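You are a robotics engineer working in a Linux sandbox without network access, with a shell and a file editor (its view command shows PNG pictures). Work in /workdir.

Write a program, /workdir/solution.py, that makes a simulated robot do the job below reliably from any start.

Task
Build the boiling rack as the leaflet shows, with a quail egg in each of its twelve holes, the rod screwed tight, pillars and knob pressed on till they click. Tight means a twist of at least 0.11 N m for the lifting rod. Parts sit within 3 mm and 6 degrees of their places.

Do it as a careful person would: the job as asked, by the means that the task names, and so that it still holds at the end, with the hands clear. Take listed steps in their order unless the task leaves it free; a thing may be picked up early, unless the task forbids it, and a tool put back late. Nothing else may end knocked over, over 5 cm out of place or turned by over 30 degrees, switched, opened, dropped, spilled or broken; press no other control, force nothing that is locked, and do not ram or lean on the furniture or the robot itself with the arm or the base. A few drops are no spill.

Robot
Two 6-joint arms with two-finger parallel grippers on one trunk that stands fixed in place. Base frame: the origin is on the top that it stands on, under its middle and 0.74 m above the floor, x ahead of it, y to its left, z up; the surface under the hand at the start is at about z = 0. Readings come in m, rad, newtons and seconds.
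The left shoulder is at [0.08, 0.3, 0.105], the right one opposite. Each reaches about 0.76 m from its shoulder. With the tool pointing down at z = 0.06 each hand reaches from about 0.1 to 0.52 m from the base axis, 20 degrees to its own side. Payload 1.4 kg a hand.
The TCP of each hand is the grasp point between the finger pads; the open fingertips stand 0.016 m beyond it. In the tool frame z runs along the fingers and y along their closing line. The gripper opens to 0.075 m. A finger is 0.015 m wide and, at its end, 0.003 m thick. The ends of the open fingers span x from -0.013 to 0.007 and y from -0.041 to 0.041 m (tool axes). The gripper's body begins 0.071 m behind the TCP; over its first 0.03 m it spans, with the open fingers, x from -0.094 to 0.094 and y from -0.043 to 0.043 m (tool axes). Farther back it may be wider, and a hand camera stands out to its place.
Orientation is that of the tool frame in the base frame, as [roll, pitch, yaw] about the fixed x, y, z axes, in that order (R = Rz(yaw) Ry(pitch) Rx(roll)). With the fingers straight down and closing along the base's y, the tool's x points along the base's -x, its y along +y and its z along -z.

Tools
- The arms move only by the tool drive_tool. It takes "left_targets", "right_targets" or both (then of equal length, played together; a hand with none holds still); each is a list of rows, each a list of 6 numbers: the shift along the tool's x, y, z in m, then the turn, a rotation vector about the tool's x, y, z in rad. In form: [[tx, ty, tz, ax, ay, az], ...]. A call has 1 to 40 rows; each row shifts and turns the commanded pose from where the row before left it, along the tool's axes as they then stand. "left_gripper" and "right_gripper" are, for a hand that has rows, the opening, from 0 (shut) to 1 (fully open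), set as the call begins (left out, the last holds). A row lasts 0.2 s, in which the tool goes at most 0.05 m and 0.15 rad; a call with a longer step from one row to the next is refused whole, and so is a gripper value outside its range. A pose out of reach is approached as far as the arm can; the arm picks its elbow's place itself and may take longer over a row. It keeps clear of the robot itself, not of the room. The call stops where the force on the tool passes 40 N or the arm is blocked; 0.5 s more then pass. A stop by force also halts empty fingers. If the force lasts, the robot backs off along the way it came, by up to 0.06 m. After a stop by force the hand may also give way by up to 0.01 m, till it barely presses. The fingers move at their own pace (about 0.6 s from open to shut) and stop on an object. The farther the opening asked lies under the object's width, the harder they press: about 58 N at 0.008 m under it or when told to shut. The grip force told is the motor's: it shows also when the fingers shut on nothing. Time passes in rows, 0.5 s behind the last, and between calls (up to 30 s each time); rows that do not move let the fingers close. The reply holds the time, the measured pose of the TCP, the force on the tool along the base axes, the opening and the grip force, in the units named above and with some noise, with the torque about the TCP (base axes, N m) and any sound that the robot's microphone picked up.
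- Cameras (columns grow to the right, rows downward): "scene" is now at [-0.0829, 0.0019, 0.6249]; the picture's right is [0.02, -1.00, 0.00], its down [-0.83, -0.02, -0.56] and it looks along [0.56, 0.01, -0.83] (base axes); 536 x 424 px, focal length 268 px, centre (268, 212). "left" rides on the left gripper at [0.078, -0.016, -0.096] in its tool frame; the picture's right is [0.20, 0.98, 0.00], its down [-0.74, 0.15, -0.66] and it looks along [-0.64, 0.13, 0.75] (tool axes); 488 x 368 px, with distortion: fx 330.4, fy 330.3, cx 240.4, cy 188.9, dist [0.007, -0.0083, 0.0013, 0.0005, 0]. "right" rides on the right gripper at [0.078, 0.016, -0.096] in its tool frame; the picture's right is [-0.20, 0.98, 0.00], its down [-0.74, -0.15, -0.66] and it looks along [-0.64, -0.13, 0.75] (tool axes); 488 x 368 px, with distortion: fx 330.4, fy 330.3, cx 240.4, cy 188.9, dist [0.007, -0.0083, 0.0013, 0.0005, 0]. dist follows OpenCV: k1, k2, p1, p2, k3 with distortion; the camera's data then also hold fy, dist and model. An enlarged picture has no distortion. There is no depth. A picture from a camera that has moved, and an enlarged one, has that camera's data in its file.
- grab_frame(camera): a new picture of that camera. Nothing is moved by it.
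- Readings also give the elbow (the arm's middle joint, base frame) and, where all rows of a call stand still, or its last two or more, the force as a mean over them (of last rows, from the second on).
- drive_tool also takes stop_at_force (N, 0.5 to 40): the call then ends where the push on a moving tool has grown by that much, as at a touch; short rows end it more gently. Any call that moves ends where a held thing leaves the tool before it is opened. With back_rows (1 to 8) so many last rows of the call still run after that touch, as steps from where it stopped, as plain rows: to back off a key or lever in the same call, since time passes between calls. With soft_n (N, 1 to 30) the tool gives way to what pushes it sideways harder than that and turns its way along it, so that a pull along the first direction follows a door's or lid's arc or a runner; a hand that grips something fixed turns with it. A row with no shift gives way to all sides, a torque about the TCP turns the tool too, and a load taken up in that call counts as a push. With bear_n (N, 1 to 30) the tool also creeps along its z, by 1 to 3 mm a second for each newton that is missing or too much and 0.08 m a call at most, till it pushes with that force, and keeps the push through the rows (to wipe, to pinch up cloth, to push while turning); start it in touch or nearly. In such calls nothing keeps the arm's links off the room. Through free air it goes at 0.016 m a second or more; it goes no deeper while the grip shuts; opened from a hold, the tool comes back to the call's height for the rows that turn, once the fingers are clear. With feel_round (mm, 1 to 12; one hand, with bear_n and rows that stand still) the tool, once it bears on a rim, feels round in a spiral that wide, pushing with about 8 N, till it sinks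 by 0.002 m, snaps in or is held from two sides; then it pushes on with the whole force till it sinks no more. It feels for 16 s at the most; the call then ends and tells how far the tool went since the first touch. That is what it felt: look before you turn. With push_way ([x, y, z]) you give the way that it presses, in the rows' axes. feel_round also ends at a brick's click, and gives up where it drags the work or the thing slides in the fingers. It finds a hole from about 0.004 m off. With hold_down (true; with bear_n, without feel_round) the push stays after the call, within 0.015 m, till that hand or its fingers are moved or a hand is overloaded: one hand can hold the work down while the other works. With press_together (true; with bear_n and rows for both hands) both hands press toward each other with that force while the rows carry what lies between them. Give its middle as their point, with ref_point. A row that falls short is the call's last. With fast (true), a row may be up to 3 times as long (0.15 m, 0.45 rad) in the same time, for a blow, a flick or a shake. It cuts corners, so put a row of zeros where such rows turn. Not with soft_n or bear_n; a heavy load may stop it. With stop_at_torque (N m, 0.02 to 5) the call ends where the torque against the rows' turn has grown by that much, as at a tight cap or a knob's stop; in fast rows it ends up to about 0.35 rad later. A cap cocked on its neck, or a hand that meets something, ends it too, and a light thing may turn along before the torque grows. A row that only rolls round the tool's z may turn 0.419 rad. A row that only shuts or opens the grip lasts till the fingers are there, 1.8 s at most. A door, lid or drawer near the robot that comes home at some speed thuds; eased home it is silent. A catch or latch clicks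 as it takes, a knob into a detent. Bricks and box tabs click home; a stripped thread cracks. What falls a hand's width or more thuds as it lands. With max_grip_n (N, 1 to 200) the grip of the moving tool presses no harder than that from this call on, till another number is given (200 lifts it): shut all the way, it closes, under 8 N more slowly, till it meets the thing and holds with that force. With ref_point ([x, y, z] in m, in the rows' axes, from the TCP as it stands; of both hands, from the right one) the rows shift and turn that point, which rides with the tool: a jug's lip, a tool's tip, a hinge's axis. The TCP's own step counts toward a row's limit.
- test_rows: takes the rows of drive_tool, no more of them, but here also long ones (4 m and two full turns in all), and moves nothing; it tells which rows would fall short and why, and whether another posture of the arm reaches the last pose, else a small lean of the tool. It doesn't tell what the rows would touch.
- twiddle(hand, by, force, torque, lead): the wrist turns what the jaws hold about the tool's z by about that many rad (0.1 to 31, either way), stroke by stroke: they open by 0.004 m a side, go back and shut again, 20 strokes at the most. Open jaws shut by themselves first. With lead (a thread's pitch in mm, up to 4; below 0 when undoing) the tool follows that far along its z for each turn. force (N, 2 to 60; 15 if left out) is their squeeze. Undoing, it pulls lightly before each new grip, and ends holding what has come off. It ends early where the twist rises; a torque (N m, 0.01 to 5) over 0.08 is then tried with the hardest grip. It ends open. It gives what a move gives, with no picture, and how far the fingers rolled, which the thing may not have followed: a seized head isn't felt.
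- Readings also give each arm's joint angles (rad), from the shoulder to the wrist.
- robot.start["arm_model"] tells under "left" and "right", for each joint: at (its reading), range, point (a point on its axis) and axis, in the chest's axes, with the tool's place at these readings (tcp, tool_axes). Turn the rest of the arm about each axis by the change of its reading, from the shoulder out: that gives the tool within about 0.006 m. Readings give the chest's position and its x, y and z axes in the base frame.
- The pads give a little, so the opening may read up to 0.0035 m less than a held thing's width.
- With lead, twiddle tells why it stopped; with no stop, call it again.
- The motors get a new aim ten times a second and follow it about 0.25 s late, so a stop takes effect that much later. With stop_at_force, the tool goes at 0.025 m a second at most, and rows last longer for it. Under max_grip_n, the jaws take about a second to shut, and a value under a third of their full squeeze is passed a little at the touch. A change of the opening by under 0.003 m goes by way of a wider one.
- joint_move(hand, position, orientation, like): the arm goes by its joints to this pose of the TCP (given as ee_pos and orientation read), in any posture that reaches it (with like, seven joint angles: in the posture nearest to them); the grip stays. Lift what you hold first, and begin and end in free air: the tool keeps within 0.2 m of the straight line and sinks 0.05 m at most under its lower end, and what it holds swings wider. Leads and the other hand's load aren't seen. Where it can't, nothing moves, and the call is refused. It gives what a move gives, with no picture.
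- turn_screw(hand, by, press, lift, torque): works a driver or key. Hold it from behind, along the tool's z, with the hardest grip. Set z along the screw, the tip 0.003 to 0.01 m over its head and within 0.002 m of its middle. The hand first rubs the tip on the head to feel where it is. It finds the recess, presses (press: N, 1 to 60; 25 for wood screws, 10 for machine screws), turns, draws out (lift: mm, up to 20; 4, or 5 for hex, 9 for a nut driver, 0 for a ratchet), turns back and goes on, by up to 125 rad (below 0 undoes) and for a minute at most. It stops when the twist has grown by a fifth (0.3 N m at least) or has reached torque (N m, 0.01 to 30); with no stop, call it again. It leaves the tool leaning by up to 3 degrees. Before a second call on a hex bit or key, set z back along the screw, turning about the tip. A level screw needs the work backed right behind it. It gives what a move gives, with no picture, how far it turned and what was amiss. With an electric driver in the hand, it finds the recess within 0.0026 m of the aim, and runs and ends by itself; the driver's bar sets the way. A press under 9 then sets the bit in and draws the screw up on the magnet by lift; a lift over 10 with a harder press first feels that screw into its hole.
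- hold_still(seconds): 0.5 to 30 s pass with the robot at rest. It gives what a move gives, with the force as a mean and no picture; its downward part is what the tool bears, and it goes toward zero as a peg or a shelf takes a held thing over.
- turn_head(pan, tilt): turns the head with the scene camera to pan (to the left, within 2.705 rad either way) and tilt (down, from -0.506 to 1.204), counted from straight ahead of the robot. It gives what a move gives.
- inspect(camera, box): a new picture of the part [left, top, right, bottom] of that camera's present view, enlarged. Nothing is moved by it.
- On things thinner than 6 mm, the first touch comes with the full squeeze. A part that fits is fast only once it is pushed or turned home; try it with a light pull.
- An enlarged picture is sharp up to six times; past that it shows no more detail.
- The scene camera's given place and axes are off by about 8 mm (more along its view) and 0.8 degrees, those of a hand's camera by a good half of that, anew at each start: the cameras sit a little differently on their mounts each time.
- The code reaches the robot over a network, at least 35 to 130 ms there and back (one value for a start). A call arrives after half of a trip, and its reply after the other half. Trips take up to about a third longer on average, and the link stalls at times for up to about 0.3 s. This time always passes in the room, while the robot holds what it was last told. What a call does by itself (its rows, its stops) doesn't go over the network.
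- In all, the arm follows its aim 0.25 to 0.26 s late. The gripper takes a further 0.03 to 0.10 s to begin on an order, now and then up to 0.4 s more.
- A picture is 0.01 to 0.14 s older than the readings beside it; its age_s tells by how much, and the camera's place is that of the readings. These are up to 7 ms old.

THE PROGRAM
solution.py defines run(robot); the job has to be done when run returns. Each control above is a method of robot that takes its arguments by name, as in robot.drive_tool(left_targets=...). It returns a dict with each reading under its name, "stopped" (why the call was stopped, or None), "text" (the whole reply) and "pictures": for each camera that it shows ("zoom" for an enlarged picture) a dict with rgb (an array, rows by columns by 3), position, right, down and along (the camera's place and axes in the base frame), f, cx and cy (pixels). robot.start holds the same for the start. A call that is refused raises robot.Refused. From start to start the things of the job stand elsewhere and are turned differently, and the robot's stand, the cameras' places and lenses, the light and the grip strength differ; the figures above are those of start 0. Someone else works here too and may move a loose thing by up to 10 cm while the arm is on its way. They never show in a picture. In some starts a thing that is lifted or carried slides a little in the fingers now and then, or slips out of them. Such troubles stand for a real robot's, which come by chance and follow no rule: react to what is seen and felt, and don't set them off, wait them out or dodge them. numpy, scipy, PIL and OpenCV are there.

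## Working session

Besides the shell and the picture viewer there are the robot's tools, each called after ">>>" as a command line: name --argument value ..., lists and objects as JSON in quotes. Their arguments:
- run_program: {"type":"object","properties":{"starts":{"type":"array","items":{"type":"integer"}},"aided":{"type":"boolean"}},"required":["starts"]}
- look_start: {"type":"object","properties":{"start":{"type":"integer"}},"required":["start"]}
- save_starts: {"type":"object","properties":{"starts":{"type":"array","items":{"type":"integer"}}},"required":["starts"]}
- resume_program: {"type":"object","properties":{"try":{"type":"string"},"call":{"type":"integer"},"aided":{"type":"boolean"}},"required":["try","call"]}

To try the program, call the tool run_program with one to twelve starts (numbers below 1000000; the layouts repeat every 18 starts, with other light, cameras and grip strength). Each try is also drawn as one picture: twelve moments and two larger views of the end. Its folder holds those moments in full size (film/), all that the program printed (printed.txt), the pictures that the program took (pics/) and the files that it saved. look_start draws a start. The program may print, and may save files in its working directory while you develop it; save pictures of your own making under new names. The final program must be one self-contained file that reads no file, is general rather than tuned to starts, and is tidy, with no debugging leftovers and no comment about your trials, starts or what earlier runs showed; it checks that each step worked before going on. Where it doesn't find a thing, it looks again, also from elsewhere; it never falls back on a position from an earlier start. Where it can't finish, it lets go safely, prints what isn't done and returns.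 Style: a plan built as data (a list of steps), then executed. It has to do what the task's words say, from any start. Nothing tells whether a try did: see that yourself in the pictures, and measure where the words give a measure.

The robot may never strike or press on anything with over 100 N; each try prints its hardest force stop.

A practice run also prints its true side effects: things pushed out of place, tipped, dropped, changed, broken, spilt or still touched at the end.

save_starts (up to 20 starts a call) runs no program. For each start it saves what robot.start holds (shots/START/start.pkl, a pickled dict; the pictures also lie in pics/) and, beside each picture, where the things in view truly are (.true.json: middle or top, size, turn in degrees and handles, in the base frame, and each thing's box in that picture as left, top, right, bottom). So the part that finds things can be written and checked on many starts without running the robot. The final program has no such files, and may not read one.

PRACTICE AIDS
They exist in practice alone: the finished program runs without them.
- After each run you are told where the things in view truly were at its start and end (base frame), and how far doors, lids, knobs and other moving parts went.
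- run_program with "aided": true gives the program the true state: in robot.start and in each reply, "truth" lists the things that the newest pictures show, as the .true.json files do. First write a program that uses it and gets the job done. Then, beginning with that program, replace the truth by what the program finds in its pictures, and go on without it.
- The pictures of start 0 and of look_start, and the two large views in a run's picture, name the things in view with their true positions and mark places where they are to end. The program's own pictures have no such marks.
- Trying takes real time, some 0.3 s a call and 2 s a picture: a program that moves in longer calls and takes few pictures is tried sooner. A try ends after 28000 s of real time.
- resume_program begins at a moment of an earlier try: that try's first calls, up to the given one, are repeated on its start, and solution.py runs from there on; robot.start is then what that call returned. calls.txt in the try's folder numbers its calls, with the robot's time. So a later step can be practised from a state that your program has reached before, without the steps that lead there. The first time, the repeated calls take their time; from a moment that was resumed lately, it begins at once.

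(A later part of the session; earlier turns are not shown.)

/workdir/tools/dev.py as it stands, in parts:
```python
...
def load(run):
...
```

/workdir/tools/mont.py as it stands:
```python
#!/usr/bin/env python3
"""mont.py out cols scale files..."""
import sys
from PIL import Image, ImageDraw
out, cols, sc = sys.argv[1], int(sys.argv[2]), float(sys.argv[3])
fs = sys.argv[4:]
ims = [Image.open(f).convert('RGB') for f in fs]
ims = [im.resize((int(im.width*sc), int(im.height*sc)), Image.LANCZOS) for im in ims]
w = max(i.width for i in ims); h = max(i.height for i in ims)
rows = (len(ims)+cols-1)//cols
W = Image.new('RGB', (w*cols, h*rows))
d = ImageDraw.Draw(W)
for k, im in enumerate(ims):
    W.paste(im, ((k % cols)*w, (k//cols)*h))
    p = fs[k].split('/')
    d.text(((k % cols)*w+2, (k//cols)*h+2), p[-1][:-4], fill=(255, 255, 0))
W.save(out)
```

```bash
cd /workdir && cat src/10_geometry.py src/20_shapes.py
```

```text
"""Builds the quail egg boiling rack: pillars, six eggs, upper tier, rod, six eggs, knob.

The hole pattern of the rack's plates serves as a gauge. It levels the head camera, calibrates both
arms, and tells where a hand is while it sets a part in. Lengths are in metres, poses are 4x4 matrices.
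"""
from functools import cached_property

import cv2
import numpy as np
from numpy.linalg import inv, norm
from scipy.optimize import least_squares, linear_sum_assignment
from scipy.spatial.transform import Rotation

MM = 0.001
DEG = np.pi / 180
UP = np.array([0.0, 0.0, 1.0])


class Trouble(Exception):
    """A step did not work this time."""


# ---------------------------------------------------------------- geometry

def rot(vector):
    return cv2.Rodrigues(np.array(vector, float))[0]


def rotvec(matrix):
    return Rotation.from_matrix(matrix).as_rotvec()


def pose(shift=(0, 0, 0), turn=(0, 0, 0)):
    T = np.eye(4)
    T[:3, :3], T[:3, 3] = rot(turn), shift
    return T


def apply(T, points):
    return np.asarray(points) @ T[:3, :3].T + T[:3, 3]


def moved(T, shift=(0, 0, 0), turn=(0, 0, 0)):
    """T shifted, and turned about its own origin, along the outer frame's axes."""
    out = T.copy()
    out[:3, :3] = rot(turn) @ T[:3, :3]
    out[:3, 3] += shift
    return out


def between(A, B):
    """The shift and turn that take pose A to pose B."""
    return np.r_[B[:3, 3] - A[:3, 3], rotvec(B[:3, :3] @ A[:3, :3].T)]


def unit(v):
    return v / np.maximum(norm(v, axis=-1, keepdims=True), 1e-12)


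def ring(radius, angles, z=0.0):
    return np.stack(np.broadcast_arrays(radius * np.cos(angles), radius * np.sin(angles), z), -1)


def around(count):
    return np.arange(count) * 2 * np.pi / count


def heading(v):
    return np.arctan2(v[1], v[0])


def tilt(T):
    return np.arccos(np.clip(T[2, 2], -1, 1))


def along(origin, axis):
    """A pose at origin whose z points along axis."""
    swing = np.cross(UP, axis) + [1e-9, 0, 0]
    return pose(origin, unit(swing) * np.arctan2(norm(swing), axis[2]))


def levelled(T, z):
    return pose([T[0, 3], T[1, 3], z], UP * heading(T[:, 0]))


# ---------------------------------------------------------------- the shapes of the parts

class Turned:
    """A solid of revolution about z, given as (radius, height) corners in mm from the foot up."""

    def __init__(self, name, profile):
        self.name = name
        self.r, self.z = np.array(profile, float).T * MM
        self.height, self.radius = self.z[-1], self.r.max()

    def radius_at(self, z):
        return np.interp(z, self.z + np.arange(len(self.z)) * 1e-9, self.r)

    def contains(self, points, margin=0.0):
        z = points[..., 2]
        return ((z > self.z[0] - margin) & (z < self.height + margin)
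                & (np.hypot(points[..., 0], points[..., 1]) < self.radius_at(z) + margin))

    def edges(self, eye, step):
        """Points on the outline and on the creases as seen from eye, and the edges' directions there."""
        points, ways = [], []
        for r0, z0, r1, z1 in zip(self.r, self.z, self.r[1:], self.z[1:]):
            if z1 - z0 < 1e-6:
                continue
            cosine = (r0 + (r1 - r0) / (z1 - z0) * (eye[2] - z0)) / max(np.hypot(*eye[:2]), 1e-9)
            count = int((z1 - z0) / step)
            for side in (-1, 1) if abs(cosine) < 1 and count else ():
                angle = heading(eye) + side * np.arccos(cosine)
                low, high = ring(r0, angle, z0), ring(r1, angle, z1)
                points.append(low + np.outer((np.arange(count) + 0.5) / count, high - low))
                ways.append(np.tile(unit(high - low), (count, 1)))
        for r, z in zip(self.r, self.z):
            angles = around(int(2 * np.pi * r / step) + 1)
            points.append(ring(r, angles, z))
            ways.append(ring(1, angles + np.pi / 2))
        points, ways = np.vstack(points), np.vstack(ways)
        seen = ~self.contains(sight_lines(points, eye, 0.7 * MM, 60), -0.1 * MM).any(1)
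        return points[seen], ways[seen]

    @cached_property
    def cloud(self):
        levels = np.linspace(self.z[0], self.height, int((self.height - self.z[0]) / (6 * MM)) + 2)
        return np.vstack([ring(self.radius_at(z), around(10), z) for z in levels])


class Egg(Turned):
    """An egg on its blunt end: a sphere drawn out to two half ellipsoids."""

    def __init__(self, name, radius, below, above):
        self.size = np.array([radius, below, above]) * MM
        latitude = np.linspace(-np.pi / 2, np.pi / 2, 25)
        outline = self.drawn_out(np.c_[np.cos(latitude), 0 * latitude, np.sin(latitude)])
        super().__init__(name, outline[:, [0, 2]] / MM)

    def half_axes(self, sphere):
        radius, below, above = self.size
        return np.where(sphere[:, 2:] < 0, [radius, radius, below], [radius, radius, above])

    def drawn_out(self, sphere):
        return sphere * self.half_axes(sphere) + UP * self.size[1]

    def edges(self, eye, step):
        sight = eye - UP * self.size[1]
        frame = along([0, 0, 0], unit(sight))
        sphere = apply(frame, ring(1, around(int(2 * np.pi * self.radius / step))))
        for _ in range(4):
            toward = sight / self.half_axes(sphere)
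            sphere = unit(sphere - toward * ((np.sum(sphere * toward, 1) - 1) / np.sum(toward ** 2, 1))[:, None])
        points = self.drawn_out(sphere)
        return points, unit(np.roll(points, -1, 0) - np.roll(points, 1, 0))


class Plate:
    """A perforated disc of the rack, with its origin in the middle of its upper face."""
    radius, thickness = 78 * MM, 3 * MM

    def __init__(self, name, more_holes, bosses):
        self.name, self.bosses = name, bosses
        six = around(6)
        drains = np.vstack([ring(26 * MM, six + 30 * DEG), ring(69 * MM, six - 9 * DEG), ring(69 * MM, six + 9 * DEG)])
        self.holes = [(p, 10.5 * MM) for p in EGG_HOLES] + [(p, 2.75 * MM) for p in drains] + more_holes

    def contains(self, points, margin=0.0):
        z = points[..., 2]
        inside = (z < 0) & (z > -self.thickness - margin) & (norm(points[..., :2], axis=-1) < self.radius + margin)
        for place, boss in self.bosses:
            inside |= boss.contains(points - place, margin)
        return inside

    def edges(self, eye, step):
        """Points on the rims of the holes and of the disc; seen from above, the metal lies right of each way."""
        points, ways = [], []
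        for centre, radius in self.holes + [(np.zeros(3), -self.radius)]:
            angles = around(60 if radius < 0 else max(10, int(2 * np.pi * radius / max(step, 2 * MM))))
            points.append(centre + ring(radius, angles))
            ways.append(ring(1, angles + np.pi / 2))
        points, ways = np.vstack(points), np.vstack(ways)
        seen = ~self.contains(sight_lines(points, eye, 2 * MM, 25), 0.5 * MM).any(1)
        return points[seen], ways[seen]

    @cached_property
    def cloud(self):
        disc = [ring(r, around(int(r / (1.3 * MM))), z) for r in np.linspace(13 * MM, self.radius, 6)
                for z in (0, -self.thickness)]
        return np.vstack(disc + [place + boss.cloud for place, boss in self.bosses])


def sight_lines(points, eye, step, count):
    """For each point, count samples on its way toward the eye."""
    return points[:, None] + unit(eye - points)[:, None] * (np.arange(1, count + 1) * step)[:, None]


def hand_distance(points, width, side):
    """Roughly how far points in the tool frame are from the fingers, the gripper's body and its camera."""
    x, y, z = np.moveaxis(points, -1, 0) / MM
    levels = [-70, -55, -40, -20, -5, 16]
    back = np.interp(z, levels, [-97, -97, -58, -38, -25, -4])
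    inner = np.interp(z, levels, [5, 4.5, 3.5, 2.3, 1.2, 0]) + width / MM / 2
    outer = np.interp(z, levels, [30, 30, 24, 15, 9, 3]) + width / MM / 2

    def outside(*gaps):
        gaps = np.array(gaps)
        return norm(np.maximum(gaps, 0), axis=0) + np.minimum(gaps.max(0), 0)

    finger = outside(np.maximum(x - 6.5, 0.7 * (back - x)), np.maximum(inner - abs(y), abs(y) - outer),
                     abs(z + 27) - 43)
    body = outside(abs(x + 44) - 52, abs(y) - 45, abs(z + 80) - 15)
    wrist = outside(np.hypot(x + 44, y) - 40, abs(z + 150) - 55)
    bar = outside(abs(x - 30) - 55, abs(y + 10 * side) - 16, abs(z + 122) - 18)
    camera = norm([x - 87, y + 18 * side, z + 107], axis=0) - 23
    return np.min([finger, body, wrist, bar, camera], 0) * MM


EGG_HOLES = ring(48 * MM, around(6))
PEG_PLACES = ring(68 * MM, around(3) + 90 * DEG)
PEG = Turned("peg", [(3, 0), (3, 9), (2, 10)])
STUD = Turned("stud", [(3, 0), (3, 15), (2, 16)])
HUB = Turned("hub", [(12, 0), (12, 16.7)])
BASE = Plate("base", [], [(place, PEG) for place in PEG_PLACES] + [(np.zeros(3), STUD)])
TIER = Plate("upper tier", [(place, 3.9 * MM) for place in PEG_PLACES], [(np.zeros(3), HUB)])
PILLAR = Turned("pillar", [(7, 0), (7, 11), (7, 46), (3, 46), (3, 55), (2, 56)])
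ROD = Turned("rod", [(6, 0), (6, 17), (6, 65), (12, 65), (12, 84), (5, 84), (5, 115), (3, 115), (3, 124), (2, 125)])
KNOB = Turned("knob", [(11, 0), (11, 14), (16, 14), (16, 23), (12, 26)])
EGG = Egg("egg", 13.5, 15, 19)
CUP = Turned("cup", [(19, -6), (15, 8)])  # of the egg holder, from its egg's foot

BASE_TOP = 15 * MM  # heights over the table
BOARD_TOP = 8 * MM
EGG_IN_CUP = 6 * MM
```

```bash
cd /workdir && cat src/30_vision.py src/50_room.py
```

```text
# ---------------------------------------------------------------- pictures

class View:
    """A picture, and the pose T of its camera in the room."""

    def __init__(self, picture, T=None):
        self.rgb = picture["rgb"]
        self.size = np.array(self.rgb.shape[1::-1])
        self.focal = np.array([picture["f"], picture.get("fy", picture["f"])])
        self.centre = np.array([picture["cx"], picture["cy"]]) - 0.5
        self.distortion = picture.get("dist", [0] * 5)
        self.told = pose(picture["position"], rotvec(np.c_[picture["right"], picture["down"], picture["along"]]))
        self.T = self.told if T is None else T

    @property
    def eye(self):
        return self.T[:3, 3]

    def project(self, points):
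        local = (np.asarray(points) - self.eye) @ self.T[:3, :3]
        x, y = np.moveaxis(np.clip(local[..., :2] / np.maximum(local[..., 2:], 1e-3), -1.5, 1.5), -1, 0)
        k1, k2, p1, p2, k3 = self.distortion
        r2 = x * x + y * y
        gain = 1 + r2 * (k1 + r2 * (k2 + r2 * k3))
        bent = [x * gain + 2 * p1 * x * y + p2 * (r2 + 2 * x * x), y * gain + p1 * (r2 + 2 * y * y) + 2 * p2 * x * y]
        return np.stack(bent, -1) * self.focal + self.centre

    def on_level(self, pixels, z):
        """Where the rays of these pixels meet the level plane at height z."""
        flat = (np.asarray(pixels) - self.centre) / self.focal
        rays = np.concatenate([flat, np.ones_like(flat[..., :1])], -1) @ self.T[:3, :3].T
        return self.eye + rays * (z - self.eye[2]) / np.minimum(rays[..., 2:], -1e-3)

    def shows(self, pixels, border=3):
        return np.all((pixels > border) & (pixels < self.size - 1 - border), -1)

    def scale(self, point):
        """Pixels a metre at this point."""
        return self.focal[0] / max((point - self.eye) @ self.T[:3, 2], 1e-3)

    @cached_property
    def smooth(self):
        return cv2.GaussianBlur(self.rgb.astype(np.float32), (0, 0), 0.7)

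    @cached_property
    def blueness(self):
        return (self.smooth[..., 2] + 2) / (self.smooth[..., 0] + 4)

    @cached_property
    def wood_blueness(self):
        wood = (self.blueness < 0.72) & (self.smooth[..., 0] > 50) & (self.smooth[..., 0] < 245)
        return float(np.median(self.blueness[wood])) if wood.sum() > 500 else 0.48

    @cached_property
    def greyness(self):
        """Near zero on wood in any light, high on metal."""
        return self.smooth[..., 2] - self.wood_blueness * self.smooth[..., 0]

    @cached_property
    def edge_maps(self):
        """For eight directions: how clearly each pixel lies on a sharp edge across that direction."""
        fine = np.log(self.smooth + 25)
        fine -= cv2.GaussianBlur(fine, (0, 0), 2.5)
        gx, gy = cv2.Sobel(fine, -1, 1, 0) / 8, cv2.Sobel(fine, -1, 0, 1) / 8
        across = np.array([norm(gx * np.float32(np.cos(a)) + gy * np.float32(np.sin(a)), axis=-1)
                           for a in around(16)[:8]])
        lengthwise = np.roll(across, 4, 0)
        return (across - lengthwise) / (across + lengthwise + 0.02)


def sample(image, pixels):
    pixels = np.asarray(pixels, np.float32)
    grid = pixels.reshape(-1, pixels.shape[-2], 2)
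    found = cv2.remap(image, grid[..., 0], grid[..., 1], cv2.INTER_CUBIC, borderMode=cv2.BORDER_REPLICATE)
    return found.reshape(pixels.shape[:-1] + image.shape[2:])


class Outline:
    """The edges of a shape that a view shows, given things that may hide them."""

    def __init__(self, view, shape, T, covers=(), spacing=3):
        self.view, self.shape = view, shape
        points, ways = shape.edges(apply(inv(T), view.eye), max(spacing / view.scale(T[:3, 3]), 0.5 * MM))
        seen = view.shows(view.project(apply(T, points)))
        lines = sight_lines(apply(T, points), view.eye, 2 * MM, 110) if covers else None
        for cover in covers:
            seen[seen] &= ~cover(lines[seen]).any(1)
        self.points, self.ways = points[seen], ways[seen]

    def pixels(self, T):
        return self.view.project(apply(T, self.points))

    def normals(self, T):
        way = unit(self.view.project(apply(T, self.points + 1e-4 * self.ways)) - self.pixels(T))
        return np.c_[-way[:, 1], way[:, 0]]

    def directions(self, T):
        return np.round(heading(self.normals(T).T) / np.pi * 8).astype(int) % 8

    def score(self, T, shifts):
        """How well the picture's edges agree with the outline, for each of these shifts of the shape."""
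        middle = apply(T, self.points.mean(0))
        offsets = self.view.project(middle + shifts) - self.view.project(middle)
        at = np.clip(np.round(self.pixels(T) + offsets[:, None]).astype(int), 0, self.view.size - 1)
        return self.view.edge_maps[self.directions(T), at[..., 1], at[..., 0]].mean(1)

    def search(self, T, reach):
        """The picture's edge next to each point: its pixel, the normal and a weight."""
        pixels, normals = self.pixels(T), self.normals(T)
        steps = np.arange(-reach - 1, reach + 1.01, 0.5)
        line = pixels[:, None] + steps[:, None] * normals[:, None]
        if isinstance(self.shape, Plate):
            profile = sample(self.view.greyness, line)
            slope = (profile[:, 2:] - profile[:, :-2]) / 8
        else:
            aside = (normals[:, ::-1] * [1, -1])[:, None]
            profile = sum(sample(self.view.smooth, line + k * aside) for k in (-1, 0, 1)) / 3
            slope = norm(profile[:, 2:] - profile[:, :-2], axis=-1) / 8
        steps = steps[2:-2]
        before, here, after = slope[:, :-2], slope[:, 1:-1], slope[:, 2:]
        peaks = np.where((here >= before) & (here >= after) & (here > 0.25), here, 0)
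        best = np.arange(len(pixels)), np.argmax(np.sqrt(peaks) * (1 - 0.6 * (steps / reach) ** 2), 1)
        bend = np.minimum(before[best] - 2 * here[best] + after[best], -1e-6)
        offset = steps[best[1]] + 0.25 * np.clip((before[best] - after[best]) / bend, -1, 1)
        return pixels + normals * offset[:, None], normals, np.minimum(peaks[best], 1)


class Fit:
    """Lays a shape's edges on those of one or more views.

    slack gives how far the pose may lie from the expected one: three shifts and three turns, in the
    room's axes. T is the fitted pose, share the part of the edges that was found, count their number.
    """

    def __init__(self, views, shape, T, slack, covers=(), reach=2 * MM, expected=None):
        self.T, self.share, self.count = T, 0.0, 0
        self.outlines = [o for o in (Outline(v, shape, T, covers) for v in views) if len(o.points) > 8]
        if not self.outlines:
            return
        expected = T if expected is None else expected
        prior = np.r_[1 / np.maximum(slack, 1e-6) ** 2, 30]
        swell = 0.0
        for part in (1, 0.7, 0.45, 0.25, 0, 0):
            reaches = [max(2, round(part * reach * o.view.scale(self.T[:3, 3]))) for o in self.outlines]
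            found = [o.search(self.T, r) for o, r in zip(self.outlines, reaches)]
            targets, normals, strength = (np.concatenate(each) for each in zip(*found))
            width = np.repeat(reaches, [len(o.points) for o in self.outlines]) / 4
            for _ in range(4):
                error = np.sum((targets - self.pixels(self.T)) * normals, 1) - swell
                slopes = np.c_[self.slopes(normals), np.full(len(error), float(isinstance(shape, Plate)))]
                weight = strength / (1 + (error / width) ** 2) ** 2
                self.information = slopes.T @ (slopes * weight[:, None]) + np.diag(prior)
                pull = slopes.T @ (weight * error) - prior * np.r_[between(expected, self.T), swell]
                step = np.linalg.solve(self.information, pull)
                self.T, swell = moved(self.T, step[:3], step[3:6]), swell + step[6]
        self.matched = (strength > 0) & (abs(error) < 0.8)
        self.count, self.share = int(self.matched.sum()), float(self.matched.mean())

    def pixels(self, T):
        return np.vstack([outline.pixels(T) for outline in self.outlines])

    def slopes(self, normals):
        here = self.pixels(self.T)
        return np.transpose([np.sum((self.pixels(moved(self.T, d[:3], d[3:])) - here) * normals, 1) / 1e-5
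                             for d in np.eye(6) * 1e-5])


def slack(across=0.0, up=0.0, tip=0.0, spin=0.0):
    return np.array([across, across, up, tip, tip, spin])


def grid(span, step, first=(1, 0, 0), second=(0, 1, 0)):
    ticks = np.arange(-round(span / step), round(span / step) + 1) * step
    return (ticks[None, :, None] * np.array(first) + ticks[:, None, None] * np.array(second))


def best_shift(views, shape, T, shifts, covers=()):
    """The pose, among these shifts of T, at which the shape's outline agrees best with the views."""
    shifts = shifts.reshape(-1, 3)
    outlines = [o for o in (Outline(v, shape, T, covers) for v in views) if len(o.points) > 8]
    if not outlines:
        return T
    return moved(T, shifts[np.argmax(sum(o.score(T, shifts) for o in outlines))])


def plate_guesses(view, T, span, scales=(1.0,), count=1):
    """Poses within span of T, in its plane, at which the view shows a disc with six egg holes."""
    cell, half = 2 * MM, 50
    plan = sample(np.sqrt(np.maximum(view.greyness, 0) + 10), view.project(apply(T, grid(span + half * cell, cell))))

    def band(image):
        return cv2.GaussianBlur(image, (0, 0), 1) - cv2.GaussianBlur(image, (0, 0), 4)

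    plan, found = band(plan), []
    for scale in scales:
        for angle in np.arange(-30, 30, 5) * DEG:
            cells = apply(pose(turn=-UP * angle), grid(half * cell, cell)) / scale
            metal = (norm(cells, axis=-1) < Plate.radius) & (norm(cells[:, :, None] - EGG_HOLES, axis=-1).min(-1) > 10.5 * MM)
            match = cv2.matchTemplate(plan, band(metal.astype(np.float32)), cv2.TM_CCORR_NORMED)
            for _ in range(count):
                _, value, _, at = cv2.minMaxLoc(match)
                cv2.circle(match, at, half, 0, -1)
                guess = T @ pose([*(np.array(at) - len(match) // 2) * cell, 0], UP * angle)
                guess[:3, 3] = view.eye + (guess[:3, 3] - view.eye) / scale
                found.append((value, guess))
    return distinct(found, 0.1)[:count]


def distinct(scored, gap):
    """Of (score, pose) pairs, the poses from the best down that keep this gap from every better one."""
    kept = []
    for _, T in sorted(scored, key=lambda pair: -pair[0]):
        if all(norm(T[:3, 3] - other[:3, 3]) > gap for other in kept):
            kept.append(T)
    return kept


# ---------------------------------------------------------------- the things on the table

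class Thing:
    def __init__(self, shape, T):
        self.shape, self.T = shape, T

    @property
    def middle(self):
        return apply(self.T, UP * getattr(self.shape, "height", 0) / 2)

    def cloud(self):
        return apply(self.T, self.shape.cloud)

    def cover(self, margin=0.5 * MM):
        into_thing, middle = inv(self.T), self.middle
        extent = norm(self.cloud() - middle, axis=1).max() + margin

        def inside(points):
            near = abs(points[..., 0] - middle[0]) < extent
            near[near] = self.shape.contains(apply(into_thing, points[near]), margin)
            return near
        return inside


def find_plates(robot, wide):
    """The base and the upper tier as the head camera sees them, by their shapes."""
    found = {}
    for guess in plate_guesses(wide, pose([0.35, 0, 0.01]), 0.55, count=4):
        view = enlarge(robot, "scene", wide, guess[:3, 3], 0.09)
        guess = plate_guesses(view, guess, 0.02, (0.96, 1, 1.04))[0]
        fit = Fit([view], BASE, guess, slack(0.03, 0.03, 0.05, 0.1), reach=4 * MM)
        fit = Fit([view], BASE, fit.T, slack(0.03, 0.03, 0.05, 0.1))
        if fit.share < 0.6:
            continue
        turns = [fit.T, fit.T @ pose(turn=UP * 60 * DEG)]
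        if Fit([view], HUB, fit.T, slack(0.3 * MM)).share > 0.4:
            fits = [Fit([view], TIER, T, slack(0.03, 0.03, 0.05, 0.1)) for T in turns]
            found.setdefault(TIER, max(fits, key=lambda f: f.count).T)
        else:
            pegs = [sum(Outline(view, PEG, T @ pose(place)).score(T @ pose(place), np.zeros((1, 3)))[0]
                        for place in PEG_PLACES) for T in turns]
            found.setdefault(BASE, turns[np.argmax(pegs)])
        if len(found) == 2:
            break
    return found


def spot(view, shape, lie, least):
    """(score, pose) wherever the view shows the outline of the shape, in the pose lie but for a level shift."""
    middle = apply(lie, UP * shape.height / 2)
    pad, (width, height) = 200, view.size
    maps = np.pad(view.edge_maps, ((0, 0), (pad, pad), (pad, pad)))
    score = np.zeros((height, width), np.float32)
    for rows in np.array_split(np.arange(height), 7):
        for columns in np.array_split(np.arange(width), 9):
            centre = np.array([columns.mean(), rows.mean()])
            T = moved(lie, view.on_level(centre, middle[2]) - middle)
            if view.scale(T[:3, 3]) < 700:
                continue
            outline = Outline(view, shape, T, spacing=2)
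            offsets = np.round(outline.pixels(T) - centre).astype(int).clip(-pad, pad) + pad + [columns[0], rows[0]]
            total = sum(maps[d, y:y + len(rows), x:x + len(columns)] for d, (x, y) in zip(outline.directions(T), offsets))
            score[rows[0]:rows[-1] + 1, columns[0]:columns[-1] + 1] = total / max(len(offsets), 20)
    peaks = np.argwhere((score > least) & (score == cv2.dilate(score, np.ones((15, 15)))))
    return [(score[y, x], moved(lie, view.on_level([x, y], middle[2]) - middle)) for y, x in peaks]
```

```bash
cd /workdir && cat src/40_arm.py tools/logwrap.py tools/build.sh tools/dev.py
```

```text
# ---------------------------------------------------------------- the arms

JOINTS = [0, 1, 3, 4, 5, 6]
PARKED = np.array([-0.2, -0.45, 1.6, 1.4, 1.57, 0.0])
FRICTION = np.array([5, 8, 9, 3.5, 4.5, 5.5]) * 1e-3  # how far each joint comes to rest short of its aim
FULL_OPENING = 75 * MM
FINGERTIP = np.array([6.0, 0.0, 15.5]) * MM  # the corner that the hand's camera sees


def tool_pose(point, yaw, lean, pinch=(0, 0, 0)):
    """The tool with its camera facing along yaw, its fingers leaning that way, and pinch (tool frame) at point."""
    return pose(point, UP * yaw) @ pose(turn=[0, np.pi - lean, 0]) @ pose(-np.asarray(pinch, float))


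class Arm:
    """One arm: its kinematics with the errors found by calibration, its camera and its moves."""

    def __init__(self, robot, name):
        self.robot, self.name, self.side = robot, name, 1 if name == "left" else -1
        model, chest = robot.start["arm_model"][name], np.array(robot.start["chest position"])
        self.home, self.limits = np.array(model["at"])[JOINTS], np.array(model["range"])[JOINTS]
        self.points, self.axes = np.array(model["point"])[JOINTS] + chest, unit(np.array(model["axis"])[JOINTS])
        self.home_tool = pose(model["tcp"] + chest, rotvec(np.transpose(model["tool_axes"])))
        self.offsets, self.sag, self.shift = np.zeros(6), np.zeros(6), np.zeros(3)
        self.reply, self.aim, self.opening = robot.start, self.home.copy(), FULL_OPENING
        self.mount = inv(self.told_pose()) @ View(robot.start["pictures"][name]).told
        self.load, self.grasp, self.sounds = None, None, []

    def read(self, what):
        return np.array(self.reply[f"{self.name}_{what}"])

    @property
    def joints(self):
        return self.read("joint angles")[JOINTS]

    @property
    def width(self):
        return float(self.read("width"))

    def told_pose(self):
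        return pose(self.read("ee_pos"), Rotation.from_euler("xyz", self.read("orientation")).as_rotvec())

    def chain(self, q):
        """The tool's pose and the Jacobian of an arm without errors."""
        R, t, axes, points = np.eye(3), np.zeros(3), np.empty((6, 3)), np.empty((6, 3))
        for i, (axis, point) in enumerate(zip(self.axes, self.points)):
            axes[i], points[i] = R @ axis, R @ point + t
            R = R @ rot(axis * (q[i] - self.home[i]))
            t = points[i] - R @ point
        T = np.eye(4)
        T[:3, :3], T[:3, 3] = R, t
        T = T @ self.home_tool
        return T, np.vstack([np.cross(axes, T[:3, 3] - points).T, axes.T])

    def bend(self, q):
        """How far the hand's weight bends each joint."""
        T, J = self.chain(q)
        return -self.sag * (J[2] + np.cross(J[3:].T, T[:3, :3] @ [-0.04, 0, -0.11])[:, 2])

    def pose_at(self, q):
        q = q + self.offsets
        return moved(self.chain(q + self.bend(q))[0], self.shift)

    @property
    def pose(self):
        return self.pose_at(self.joints)

    def jacobian(self, point):
        """How the joints shift and turn this point of the tool frame."""
        T, J = self.chain(self.joints + self.offsets)
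        J[:3] += np.cross(J[3:].T, T[:3, :3] @ point).T
        return J

    def solve(self, goal, margin=0.05):
        """The joint readings that put the tool at goal, or None if it is out of reach."""
        goal = moved(goal, -self.shift)
        swing = heading(apply(goal, [-0.044, 0, -0.165]) - self.points[0])
        roll = heading(rot(-UP * (swing + np.pi / 2)) @ goal[:3, 1])
        q = np.array([swing * self.axes[0, 2], 0.4, 1.5, 1.0, np.pi / 2, roll * np.sign(self.axes[5, 2])])
        for _ in range(16):
            T, J = self.chain(q)
            error = between(T, goal)
            if norm(error) < 2e-5:
                q = q - self.offsets - self.bend(q)
                return q if self.leeway(q) > margin else None
            step = J.T @ np.linalg.solve(J @ J.T + 1e-6 * np.eye(6), error)
            q = q + step * min(1, 0.6 / abs(step).max())
        return None

    def leeway(self, q):
        """The angle left before a joint meets its end."""
        both = np.array([q, q + self.offsets])
        return min((both - self.limits[:, 0]).min(), (self.limits[:, 1] - both).min())

    def solve_leaning(self, goal):
        """Like solve, but the tool may lean outward as far as it takes."""
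        axis = unit(np.cross(goal[:3, 3] - self.points[0], UP))
        options = (self.solve(moved(goal, turn=axis * lean * DEG), 0.02) for lean in range(0, 50, 4))
        return next((q for q in options if q is not None), None)

    def reach(self, point):
        return norm((point - self.points[0])[:2])

    def cover(self, T=None):
        """A test for points that lie in the hand."""
        into_tool, width = inv(self.pose if T is None else T), self.width

        def inside(points):
            local = apply(into_tool, points)
            near = (norm(local, axis=-1) < 0.25) & (local[..., 0] < 0.01) & (local[..., 2] < 0.02)
            near[near] = hand_distance(local[near], width, self.side) < 1 * MM
            return near
        return inside

    def drive(self, path, stride=0.045, opening=None, **options):
        """Moves through these joint aims, with at least one row for each. Tells whether it got through."""
        rows, aim = [], self.aim
        for q in path:
            count = 1
            while True:
                poses = [self.chain(step)[0] for step in np.linspace(aim, q, count + 1)]
                steps = np.array([between(np.eye(4), inv(a) @ b) for a, b in zip(poses, poses[1:])])
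                excess = max(norm(steps[:, :3], axis=1).max() / stride, norm(steps[:, 3:], axis=1).max() / 0.145)
                if excess <= 1:
                    break
                count = max(count + 1, int(count * excess))
            rows, aim = rows + steps.tolist(), np.array(q, float)
        if opening is not None:
            self.opening = float(np.clip(opening, 0, FULL_OPENING))
            options[f"{self.name}_gripper"] = self.opening / FULL_OPENING
        for first in range(0, len(rows), 40):
            self.note(self.robot.drive_tool(**{f"{self.name}_targets": rows[first:first + 40]}, **options))
            if self.reply["stopped"] or "out of reach" in self.reply["text"]:
                self.aim = self.joints
                return False
        self.aim = aim
        return True

    def note(self, reply):
        self.reply = reply
        self.sounds += [str(value) for key, value in reply.items() if "sound" in key or "heard" in key]

    def rest(self, rows=1, **options):
        self.drive([self.aim] * rows, **options)

    def line(self, goal, start=None):
        """Joint aims along the straight line to goal."""
        start = self.pose_at(self.aim) if start is None else start
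        change = between(start, goal)
        count = int(max(norm(change[:3]) / 0.015, norm(change[3:]) / 0.14)) + 1
        path = [self.solve(moved(start, *np.split(change * part, 2)), 0.005) for part in np.arange(1, count + 1) / count]
        if any(q is None for q in path):
            raise Trouble(f"the {self.name} hand can't reach along its way")
        return path

    def look(self, point=None, radius=0.0, T=None):
        """A picture from the hand's camera; with a point, an enlarged one of its surroundings."""
        camera = (self.pose if T is None else T) @ self.mount
        if point is None:
            return View(self.robot.grab_frame(camera=self.name)["pictures"][self.name], camera)
        return enlarge(self.robot, self.name, View(self.robot.start["pictures"][self.name], camera), point, radius)

    def calibrate(self, sightings, pictures):
        """Fits the arm's errors to (joint readings, true camera pose) pairs. Returns the misfit of each."""
        self.mount = moved(self.mount, FINGERTIP - self.fingertips(pictures))
        mount = self.mount
        spread = np.r_[[0.05] * 6, [1e-4, 0.03, 0.05, 0.08, 0.08, 1e-4], [0.015] * 3, [0.01] * 3, [0.001] * 3]
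        usual = np.r_[np.zeros(9), 0.1, 0.1, np.zeros(10)]
        play = np.array([2.2, 0.9, 0.9, 1.0, 1.6, 1.3]) * 1e-3
        whiten = []
        for q, _ in sightings:
            J = self.chain(q)[1] * play
            whiten.append(inv(np.linalg.cholesky(J @ J.T + np.diag(np.repeat([0.4 * MM, 0.08 * DEG], 3) ** 2))))

        def misfit(scaled):
            self.offsets, self.sag, self.shift, turn, slip = np.split(usual + scaled * spread, [6, 12, 15, 18])
            self.mount = pose(FINGERTIP, turn) @ pose(-FINGERTIP) @ mount
            return np.array([W @ between(self.pose_at(q) @ pose(slip), camera @ inv(self.mount))
                             for W, (q, camera) in zip(whiten, sightings)])

        best = least_squares(lambda x: np.r_[misfit(x).ravel(), x], np.zeros(21), loss="soft_l1", f_scale=2.5).x
        return norm(misfit(best), axis=1)

    def fingertips(self, views):
        """Where the open fingers' tips show in the tool frame. The median of the views blurs all else away."""
        view = View(self.robot.start["pictures"][self.name], self.mount)
        image = np.percentile([v.smooth[..., 0] for v in views], 60, axis=0).astype(np.float32)
        spread = np.outer([-1, 1], [0, FULL_OPENING / 2 + 1 * MM, 0])
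        tips = []
        for expected in view.project(FINGERTIP + spread):
            pixels = expected + grid(55, 0.25, (1, 0), (0, 1))
            patch = sample(image, pixels)
            dark = patch < (np.percentile(patch, 1) + np.percentile(patch, 55)) / 2
            _, labels = cv2.connectedComponents(dark.astype(np.uint8))
            finger = pixels[labels == np.bincount(labels[-1][dark[-1]]).argmax()]
            outward = unit(np.diff(view.project(FINGERTIP + spread), axis=0)[0])[::-1] * [1, -1]
            extent = finger @ outward
            end = finger[extent > extent.max() - 2.5].mean(0)
            tips.append(end + outward * (extent.max() - end @ outward))
        return least_squares(lambda tip: (view.project(tip + spread) - tips).ravel(), FINGERTIP).x


def enlarge(robot, camera, view, point, radius):
    """An enlarged picture of what lies within radius of point, from the camera that has this view."""
    half = view.size / 2 * np.clip(2 * radius * view.scale(point) / view.size[1], 1 / 6, 0.95)
    middle = np.clip(view.project(point), half, view.size - half)
    box = np.round(np.r_[middle - half, middle + half]).astype(int).tolist()
    return View(robot.inspect(camera=camera, box=box)["pictures"]["zoom"], view.T)




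# ---- development only
import pickle as _pickle, time as _time, traceback as _tb
np.set_printoptions(suppress=True, precision=2, linewidth=200)
class _Logged:
    def __init__(self, robot):
        self._robot, self.start, self.Refused, self.log = robot, robot.start, robot.Refused, []
        self.truth = robot.start.get("truth")
        self.log.append(("start", {}, robot.start))
    def __getattr__(self, name):
        def call(**k):
            r = getattr(self._robot, name)(**k)
            d = dict(r); d["pictures"] = {c: {a: b for a, b in p.items() if a != "rgb"} for c, p in r.get("pictures", {}).items()}
            self.log.append((name, k, d))
            self.truth = r.get("truth") or self.truth
            odd = [l for l in r["text"].split("\n") if not l.startswith(("t:", "left_", "right_", "chest", "head", "taken", "left joints allow", "right joints allow")) and "an f, cx" not in l]
            if odd: print(f"   [{len(self.log)-1} {name}]", " | ".join(odd)[:400])
            return r
        return call
_run = run
def run(robot):
    global _R
    _R = r = _Logged(robot); t = _time.time(); c = _time.process_time()
    try:
        _run(r)
    except Exception:
        print(_tb.format_exc())
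    _pickle.dump(r.log, open("log.pkl", "wb"))
    print("real", round(_time.time() - t), "cpu", round(_time.process_time() - c), "calls", len(r.log) - 1)
    print(" " * 3000)
def dbg(*a):
    print(f"  {len(_R.log)-1}:", *[round(float(x), 3) if isinstance(x, (float, np.floating)) else x for x in a])
#!/bin/bash
# build.sh            -> clean solution.py (dbg lines stripped)
# build.sh dev [exp]  -> with logging wrapper (and an experiment that overrides run)
cd /workdir
if [ "$1" = dev ]; then cat src/[0-9]*.py $2 tools/logwrap.py > solution.py; else cat src/[0-9]*.py | grep -v '^\s*dbg(' > solution.py; fi
python3 -m py_compile solution.py && wc -l solution.py
import sys,glob,pickle,os
import numpy as np, cv2
_src=''.join(open(f).read() for f in sorted(glob.glob('/workdir/src/[0-9]*.py')))
open('/tmp/sol_all.py','w').write(_src)
exec(compile(_src,'/tmp/sol_all.py','exec'))
np.set_printoptions(suppress=True,precision=3,linewidth=200)
def load(run):
    L=pickle.load(open(f'/workdir/runs/{run}/log.pkl','rb'))
    fs=[f for f in sorted(glob.glob(f'/workdir/runs/{run}/pics/*.png'),key=lambda f:int(os.path.basename(f).split('_')[0])) if not os.path.basename(f).startswith('000')]
    out=[];last=L[0][2]
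    for name,k,r,*_ in L[1:]:
        if 'left_ee_pos' in r: last=r
        for c,p in r['pictures'].items():
            p=dict(p); p['file']=fs[len(out)]; p['rgb']=cv2.imread(p['file'])[:,:,::-1].copy(); p['cam']=k['camera']; p['zoom']=c=='zoom'; p['read']=last; p['truth']=r.get('truth'); p['name']=os.path.basename(p['file'])[:-4]
            out.append(p)
    return L,out
def draw(fit,size=420,pad=14):
    ims=[];i=0
    for o in fit.outlines:
        u=o.pixels(fit.T); m=fit.matched[i:i+len(u)]; i+=len(u)
        c=(u.min(0)+u.max(0))/2; h=(u.max(0)-u.min(0)).max()/2+pad; s=size/2/h
        im=cv2.warpAffine(o.view.rgb,np.array([[s,0,size/2-s*c[0]],[0,s,size/2-s*c[1]]]),(size,size),flags=cv2.INTER_CUBIC)
        for p,ok in zip((u-c)*s+size/2,m): cv2.circle(im,tuple(np.round(p*8).astype(int)),6,(0,255,0) if ok else (255,0,255),-1,cv2.LINE_AA,3)
        ims.append(im)
    return ims
def sheet(ims,cols,fn='/tmp/m.png'):
    h=max(i.shape[0] for i in ims);w=max(i.shape[1] for i in ims); W=np.zeros((h*((len(ims)+cols-1)//cols),w*cols,3),np.uint8)
    for k,im in enumerate(ims): W[k//cols*h:k//cols*h+im.shape[0],k%cols*w:k%cols*w+im.shape[1]]=im
    cv2.imwrite(fn,W[:,:,::-1])
def dbg(*a): print("  ",*[round(float(x),3) if isinstance(x,(float,np.floating)) else x for x in a])
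```

```bash
cd /workdir && ls start0/pics pics runs/005_start0/pics | head -100; cat exp/lib0.py exp/e1.py; python3 -c "
import pickle
s=pickle.load(open('shots/0/start.pkl','rb'))
print(s.keys()); print(s['arm_model']); print(s['text'])"
```

```text
pics:

runs/005_start0/pics:
000_left.json
000_left.png
000_right.json
000_right.png
000_scene.json
000_scene.png
003_right.json
003_right.png
004_zoom.json
004_zoom.png
007_right.json
007_right.png
008_zoom.json
008_zoom.png
010_right.json
010_right.png
011_zoom.json
011_zoom.png
014_right.json
014_right.png
015_zoom.json
015_zoom.png
016_zoom.json
016_zoom.png
017_zoom.json
017_zoom.png
021_left.json
021_left.png
022_zoom.json
022_zoom.png
024_left.json
024_left.png
025_zoom.json
025_zoom.png

start0/pics:
000_left.json
000_left.png
000_right.json
000_right.png
000_scene.json
000_scene.png
import numpy as np, pickle, time, cv2
from scipy.spatial.transform import Rotation as Rot
def rot(v): return cv2.Rodrigues(np.asarray(v,float))[0]
def rotvec(R): return Rot.from_matrix(R).as_rotvec()
SIX=[0,1,3,4,5,6]
class Kin:
    def __init__(s,m,chest):
        k=SIX
        s.at=np.array(m['at'])[k]; s.rng=np.array(m['range'])[k]; s.pt=np.array(m['point'])[k]+chest; s.ax=np.array(m['axis'])[k]; s.ax/=np.linalg.norm(s.ax,axis=1)[:,None]
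        s.tcp=np.array(m['tcp'])+chest; s.R0=Rot.from_matrix(np.array(m['tool_axes']).T).as_matrix()
    def fk(s,q,jac=False):
        R=np.eye(3);t=np.zeros(3);A=[];P=[]
        for i in range(6):
            A.append(R@s.ax[i]);P.append(R@s.pt[i]+t)
            Ri=rot(s.ax[i]*(q[i]-s.at[i])); t=t+R@(s.pt[i]-Ri@s.pt[i]); R=R@Ri
        p=R@s.tcp+t;R=R@s.R0
        if jac: return p,R,np.vstack([np.cross(A,p-np.array(P)).T,np.array(A).T]),np.array(P)
        return p,R
    def ik(s,p,R,q,margin=0.04):
        q=np.array(q)
        for i in range(60):
            p0,R0,J,_=s.fk(q,True)
            e=np.r_[p-p0,rotvec(R@R0.T)]
            if np.linalg.norm(e)<1e-6: return q if np.all(q>s.rng[:,0]+margin) and np.all(q<s.rng[:,1]-margin) else None
            d=J.T@np.linalg.solve(J@J.T+1e-6*np.eye(6),e); q=q+d*min(1,0.3/np.abs(d).max())
def Rdown(yaw,pitch=0,roll=0):
    return rot([0,0,yaw])@rot([0,-pitch,0])@rot([roll,0,0])@np.diag([-1.,1,-1])
class Rig:
    def __init__(s,robot):
        s.robot=robot; s.r=st=robot.start; s.log=[]; s.keep('start',{},st)
        s.K={h:Kin(st['arm_model'][h],np.array(st['chest position'])) for h in('left','right')}
        s.qc={h:s.K[h].at.copy() for h in s.K}
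    def keep(s,name,k,r):
        d={a:b for a,b in r.items() if a!='pictures'}
        d['pictures']={c:{a:b for a,b in p.items() if a!='rgb'} for c,p in r.get('pictures',{}).items()}
        s.log.append((name,k,d,{h:q.copy() for h,q in getattr(s,'qc',{}).items()}))
    def call(s,name,**k):
        r=getattr(s.robot,name)(**k); s.keep(name,k,r)
        if 'left_ee_pos' in r: s.r=r
        if r.get('stopped'): print(name,'stopped',r['stopped'])
        return r
    def q(s,h): return np.array(s.r[h+'_joint angles'])[SIX]
    def rows(s,h,qs):
        K=s.K[h]; rows=[]
        for q in qs:
            q0=s.qc[h]; n=1
            while True:
                P=[K.fk(q0+(q-q0)*i/n) for i in range(n+1)]
                rr=[np.r_[a[1].T@(b[0]-a[0]),rotvec(a[1].T@b[1])] for a,b in zip(P,P[1:])]
                if all(np.linalg.norm(x[:3])<0.045 and np.linalg.norm(x[3:])<0.145 for x in rr): break
                n+=1
            rows+=[x.tolist() for x in rr]; s.qc[h]=np.array(q,float)
        return rows
    def go(s,paths,**k):
        rows={h:s.rows(h,qs) for h,qs in paths.items()}
        n=max(map(len,rows.values()))
        for h in rows: rows[h]+=[[0.]*6]*(n-len(rows[h]))
        for i in range(0,n,40):
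            r=s.call('drive_tool',**{h+'_targets':rows[h][i:i+40] for h in rows},**k)
        for h in rows:
            if np.abs(s.q(h)-s.qc[h]).max()>0.04:
                print('resync',h,s.q(h)-s.qc[h],[l for l in r['text'].split('\n') if 'short' in l]); s.qc[h]=s.q(h)
        return r
    def save(s):
        pickle.dump(s.log,open('log.pkl','wb')); print(' '*3000)
def run(robot):
    t0=time.time()
    g=Rig(robot); rng=np.random.default_rng(1)
    T=robot.start['truth']; base=np.array(T[0]['centre']); tier=np.array(T[1]['centre'])
    park={h:np.array([-0.2,-0.45,1.6,1.4,1.57,0]) for h in g.K}
    up={h:g.K[h].at+np.array([0,-0.15,-0.05,0,0,0]) for h in g.K}
    g.go({h:[up[h],park[h]] for h in g.K})
    p=g.call('grab_frame',camera='scene')['pictures']['scene']
    def proj(p,X):
        d=X-p['position']; z=d@p['along']; return np.array([p['cx']+p['f']*(d@p['right'])/z,p['cy']+p['f']*(d@p['down'])/z]),z
    def zoom(cam,p,X,rad):
        u,z=proj(p,X); H,W=p['rgb'].shape[:2]; b=min(H/2,p['f']*rad/z); a=b*W/H
        u=np.clip(u,[a,b],[W-a,H-b])
        return g.call('inspect',camera=cam,box=[int(u[0]-a),int(u[1]-b),int(u[0]+a),int(u[1]+b)])
    zoom('scene',p,base,0.09); zoom('scene',p,tier,0.09)
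    y0=tier[1]-0.25
    for x in (0.2,0.5):
        for y in (0.25,-0.03,-0.32): zoom('scene',p,np.array([x,y+y0,0.02]),0.16)
    for h,sg in (('left',1),('right',-1)):
        K=g.K[h]; n=0
        cand=[]
        while len(cand)<14:
            pos=np.array([rng.uniform(0.17,0.42),sg*rng.uniform(-0.08,0.3),rng.uniform(0.11,0.18)])
            if pos[0]>0.3 and pos[1]<y0-0.1: pos[2]=0.185
            if pos[1]>y0+0.3: continue
            d=base-pos; dist=np.hypot(*d[:2])
            if dist<0.03: continue
            R=Rdown(np.arctan2(d[1],d[0])+rng.normal()*0.1,rng.uniform(-0.05,0.3),rng.normal()*0.08)
            q=K.ik(pos,R,K.at)
            if q is None or np.arctan2(dist+0.078,pos[2]+0.08)>1.05: continue
            cand.append(q)
        cand.sort(key=lambda q:q[5])
        lift=np.array([0,-0.12,-0.1,0,0,0])
        for q in cand:
            g.go({h:[g.qc[h]+lift,q+lift,q]})
            p=g.call('grab_frame',camera=h)['pictures'][h]
            zoom(h,p,base,0.08)
        hd=np.arctan2(base[1]-sg*0.3,base[0]-0.06)
        for pitch in np.arange(0,0.5,0.05):
            q=K.ik(np.r_[base[:2]-0.03*np.array([np.cos(hd),np.sin(hd)]),0.10],Rdown(hd,pitch),K.at,0.1)
            if q is not None: break
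        g.go({h:[g.qc[h]+lift,q+lift,q]})
        for i in range(14):
            g.go({h:[q+rng.normal(size=6)*np.array([1,1,1,2,2,2])*0.012]},**{h+'_gripper':[1,0.6,0.35,0.2,0.0,1][min(i,5)]})
            g.call('grab_frame',camera=h)
        g.go({h:[g.qc[h]+2*lift,park[h]]})
    g.call('turn_head',pan=0,tilt=0.2); g.call('grab_frame',camera='scene')
    print(t0,time.time())
    g.save()
dict_keys(['stopped', 'text', 't', 'left_ee_pos', 'left_orientation', 'left_ft_force', 'left_torque', 'left_width', 'left_finger_force', 'left_joint angles', 'left_elbow', 'right_ee_pos', 'right_orientation', 'right_ft_force', 'right_torque', 'right_width', 'right_finger_force', 'right_joint angles', 'right_elbow', 'chest position', 'chest axes', 'head pan, tilt', 'pictures', 'arm_model'])
{'left': {'at': [0.00768, 0.44768, 0.0, 1.26362, 1.4488, 1.56242, 0.00803], 'range': [[-2.58309, 3.01942], [-1.53589, 2.05949], [0.0, 0.0], [0.03491, 3.05433], [-1.53589, 1.53589], [0.03491, 3.10669], [-2.05949, 2.05949]], 'point': [[0.06, 0.3, -0.0409], [0.08, 0.2998, 0.0], [0.08, 0.2998, 0.0], [0.1943, 0.299, 0.238], [0.4452, 0.297, 0.2631], [0.4834, 0.2968, 0.1884], [0.4432, 0.2968, 0.1538]], 'axis': [[0.0, 0.0, -1.0], [0.0076, 1.0, 0.0], [0.0, 0.0, 0.0], [0.0076, 1.0, 0.0], [0.0076, 1.0, 0.0], [0.9998, -0.0076, -0.0185], [0.0185, 0.0082, 0.9998]], 'slides': [False, False, False, False, False, False, False], 'tcp': [0.3968, 0.2957, 0.0237], 'tool_axes': [[-0.9998, -0.0003, 0.0185], [-0.0005, 1.0, -0.0082], [-0.0185, -0.0082, -0.9998]]}, 'right': {'at': [0.20752, 0.44227, 0.0, 1.28927, 1.42855, 1.56888, 0.21276], 'range': [[-2.58309, 3.01942], [-1.53589, 2.05949], [0.0, 0.0], [0.03491, 3.05433], [-1.53589, 1.53589], [0.03491, 3.10669], [-2.05949, 2.05949]], 'point': [[0.06, -0.3, -0.0409], [0.0796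, -0.2959, 0.0], [0.0796, -0.2959, 0.0], [0.1901, -0.2726, 0.2386], [0.4362, -0.2207, 0.2586], [0.4735, -0.2129, 0.1839], [0.4342, -0.2211, 0.1494]], 'axis': [[0.0, 0.0, 1.0], [-0.2061, 0.9785, 0.0], [0.0, 0.0, 0.0], [-0.2061, 0.9785, 0.0], [-0.2061, 0.9785, 0.0], [-0.9784, -0.2061, 0.0185], [-0.0185, -0.002, -0.9998]], 'slides': [False, False, False, False, False, False, False], 'tcp': [0.3878, -0.2211, 0.0192], 'tool_axes': [[-0.9998, 0.0052, 0.0185], [0.0052, 1.0, -0.0021], [-0.0185, -0.002, -0.9998]]}}
t: 0.0
left_ee_pos: [0.3967, 0.2958, 0.1288]
left_orientation: [-3.133, -0.02, -3.141]
left_ft_force: [0.7, 0.9, 0.7]
left_torque: [-0.01, -0.03, -0.01]
left_width: 0.0748
left_finger_force: 0.0
left_joint angles: [0.007, 0.447, 0.0, 1.264, 1.449, 1.562, 0.009]
left_elbow: [0.192, 0.2992, 0.3414]
right_ee_pos: [0.3879, -0.2213, 0.1242]
right_orientation: [-3.14, -0.019, 3.137]
right_ft_force: [-0.7, -1.3, 0.2]
right_torque: [0.01, -0.01, -0.02]
right_width: 0.075
right_finger_force: 0.1
right_joint angles: [0.208, 0.442, 0.0, 1.29, 1.428, 1.569, 0.213]
right_elbow: [0.1891, -0.2734, 0.3445]
chest position: [0.0, -0.0, 0.1051]
chest axes: [[1.0, 0.0, 0.0], [0.0, 1.0, 0.0], [0.0, 0.0, 1.0]]
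head pan, tilt: [0.024, 0.974]
```

View /workdir/start0/pics/000_scene.png

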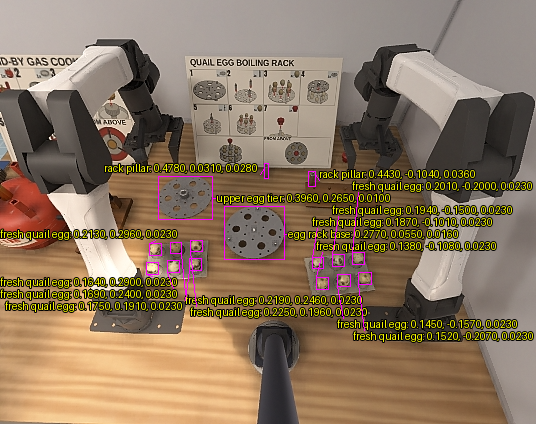

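```bash
cd /workdir && python3 - <<'E'
import json,glob,numpy as np
for s in range(18):
    th={}
    for f in glob.glob(f'shots/{s}/pics/*.true.json'):
        d=json.load(open(f))
        L=d if isinstance(d,list) else d.get('things',d)
        for t in L:
            c=t.get('centre') or t.get('middle') or t.get('top')
            th[(t['name'],tuple(c))]=t
    out=[]
    eggs=np.array([k[1] for k in th if 'quail egg' in k[0] and 'fresh' in k[0]])
    for k,t in th.items():
        if 'fresh' in k[0]: continue
        out.append(f"{k[0].split()[-1]}({k[1][0]:.2f},{k[1][1]:.2f},{k[1][2]*1000:.0f})")
    my=eggs[:,1].mean()
    print(s,' '.join(sorted(out)),'eggs',eggs[eggs[:,1]>my].mean(0)[:2].round(2),eggs[eggs[:,1]<my].mean(0)[:2].round(2))
E
python3 tools/mont.py /tmp/m.png 2 1.5 runs/004_start{0,1,3,14}/pics/002_scene.png
```

```text
0 base(0.28,0.06,16) pillar(0.44,-0.10,36) pillar(0.48,0.03,28) tier(0.40,0.27,10) eggs [0.19 0.24] [ 0.17 -0.15]
1 base(0.35,-0.04,16) pillar(0.19,-0.01,28) pillar(0.45,-0.12,7) tier(0.43,0.18,10) eggs [0.21 0.17] [ 0.24 -0.26]
2 base(0.36,0.04,16) pillar(0.19,-0.05,28) pillar(0.22,0.00,28) tier(0.43,0.25,10) eggs [0.26 0.28] [ 0.19 -0.16]
3 base(0.27,-0.07,16) pillar(0.12,-0.19,28) pillar(0.63,-0.32,28) tier(0.44,0.14,10) eggs [0.24 0.14] [ 0.26 -0.29]
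4 base(0.35,-0.04,16) pillar(0.24,-0.10,28) pillar(0.35,-0.34,28) tier(0.45,0.19,10) eggs [0.22 0.16] [ 0.24 -0.27]
5 base(0.34,-0.24,16) pillar(0.30,-0.39,28) pillar(0.44,-0.53,36) tier(0.43,-0.02,10) eggs [ 0.14 -0.09] [ 0.19 -0.47]
6 base(0.27,0.03,16) pillar(0.36,-0.31,28) pillar(0.47,0.11,28) tier(0.45,0.28,10) eggs [0.25 0.22] [ 0.26 -0.16]
7 base(0.24,-0.06,16) pillar(0.36,-0.33,28) pillar(0.38,-0.13,28) tier(0.43,0.20,10) eggs [0.2  0.15] [ 0.23 -0.28]
8 base(0.22,0.05,16) pillar(0.52,-0.15,28) pillar(0.53,0.15,28) tier(0.44,0.27,10) eggs [0.2  0.26] [ 0.27 -0.15]
9 base(0.23,-0.07,16) pillar(0.39,-0.05,28) pillar(0.51,-0.09,28) tier(0.45,0.14,10) eggs [0.2  0.16] [ 0.28 -0.26]
10 base(0.25,0.03,16) pillar(0.48,0.04,28) pillar(0.51,-0.23,28) tier(0.44,0.30,10) eggs [0.26 0.28] [ 0.3 -0.2]
11 base(0.38,-0.05,16) pillar(0.49,-0.22,28) pillar(0.52,-0.00,28) tier(0.45,0.18,10) eggs [0.15 0.1 ] [ 0.19 -0.15]
12 base(0.38,0.05,16) pillar(0.24,-0.03,28) pillar(0.28,-0.11,28) tier(0.44,0.30,10) eggs [0.18 0.14] [ 0.18 -0.15]
13 base(0.35,-0.06,16) pillar(0.23,-0.00,28) pillar(0.33,0.08,28) tier(0.45,0.19,10) eggs [0.16 0.11] [ 0.27 -0.25]
14 base(0.42,0.04,16) pillar(0.15,-0.10,28) pillar(0.24,-0.05,28) tier(0.44,0.22,10) eggs [0.18 0.16] [ 0.27 -0.16]
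15 base(0.30,0.07,16) pillar(0.46,-0.06,28) pillar(0.52,-0.21,28) tier(0.43,0.29,10) eggs [0.27 0.26] [ 0.23 -0.16]
16 base(0.17,0.01,16) pillar(0.19,-0.11,28) pillar(0.37,-0.02,28) tier(0.43,0.31,10) eggs [0.26 0.21] [ 0.33 -0.21]
17 base(0.34,-0.05,16) pillar(0.36,-0.29,28) pillar(0.36,-0.41,28) tier(0.42,0.15,10) eggs [0.26 0.15] [ 0.28 -0.27]
```

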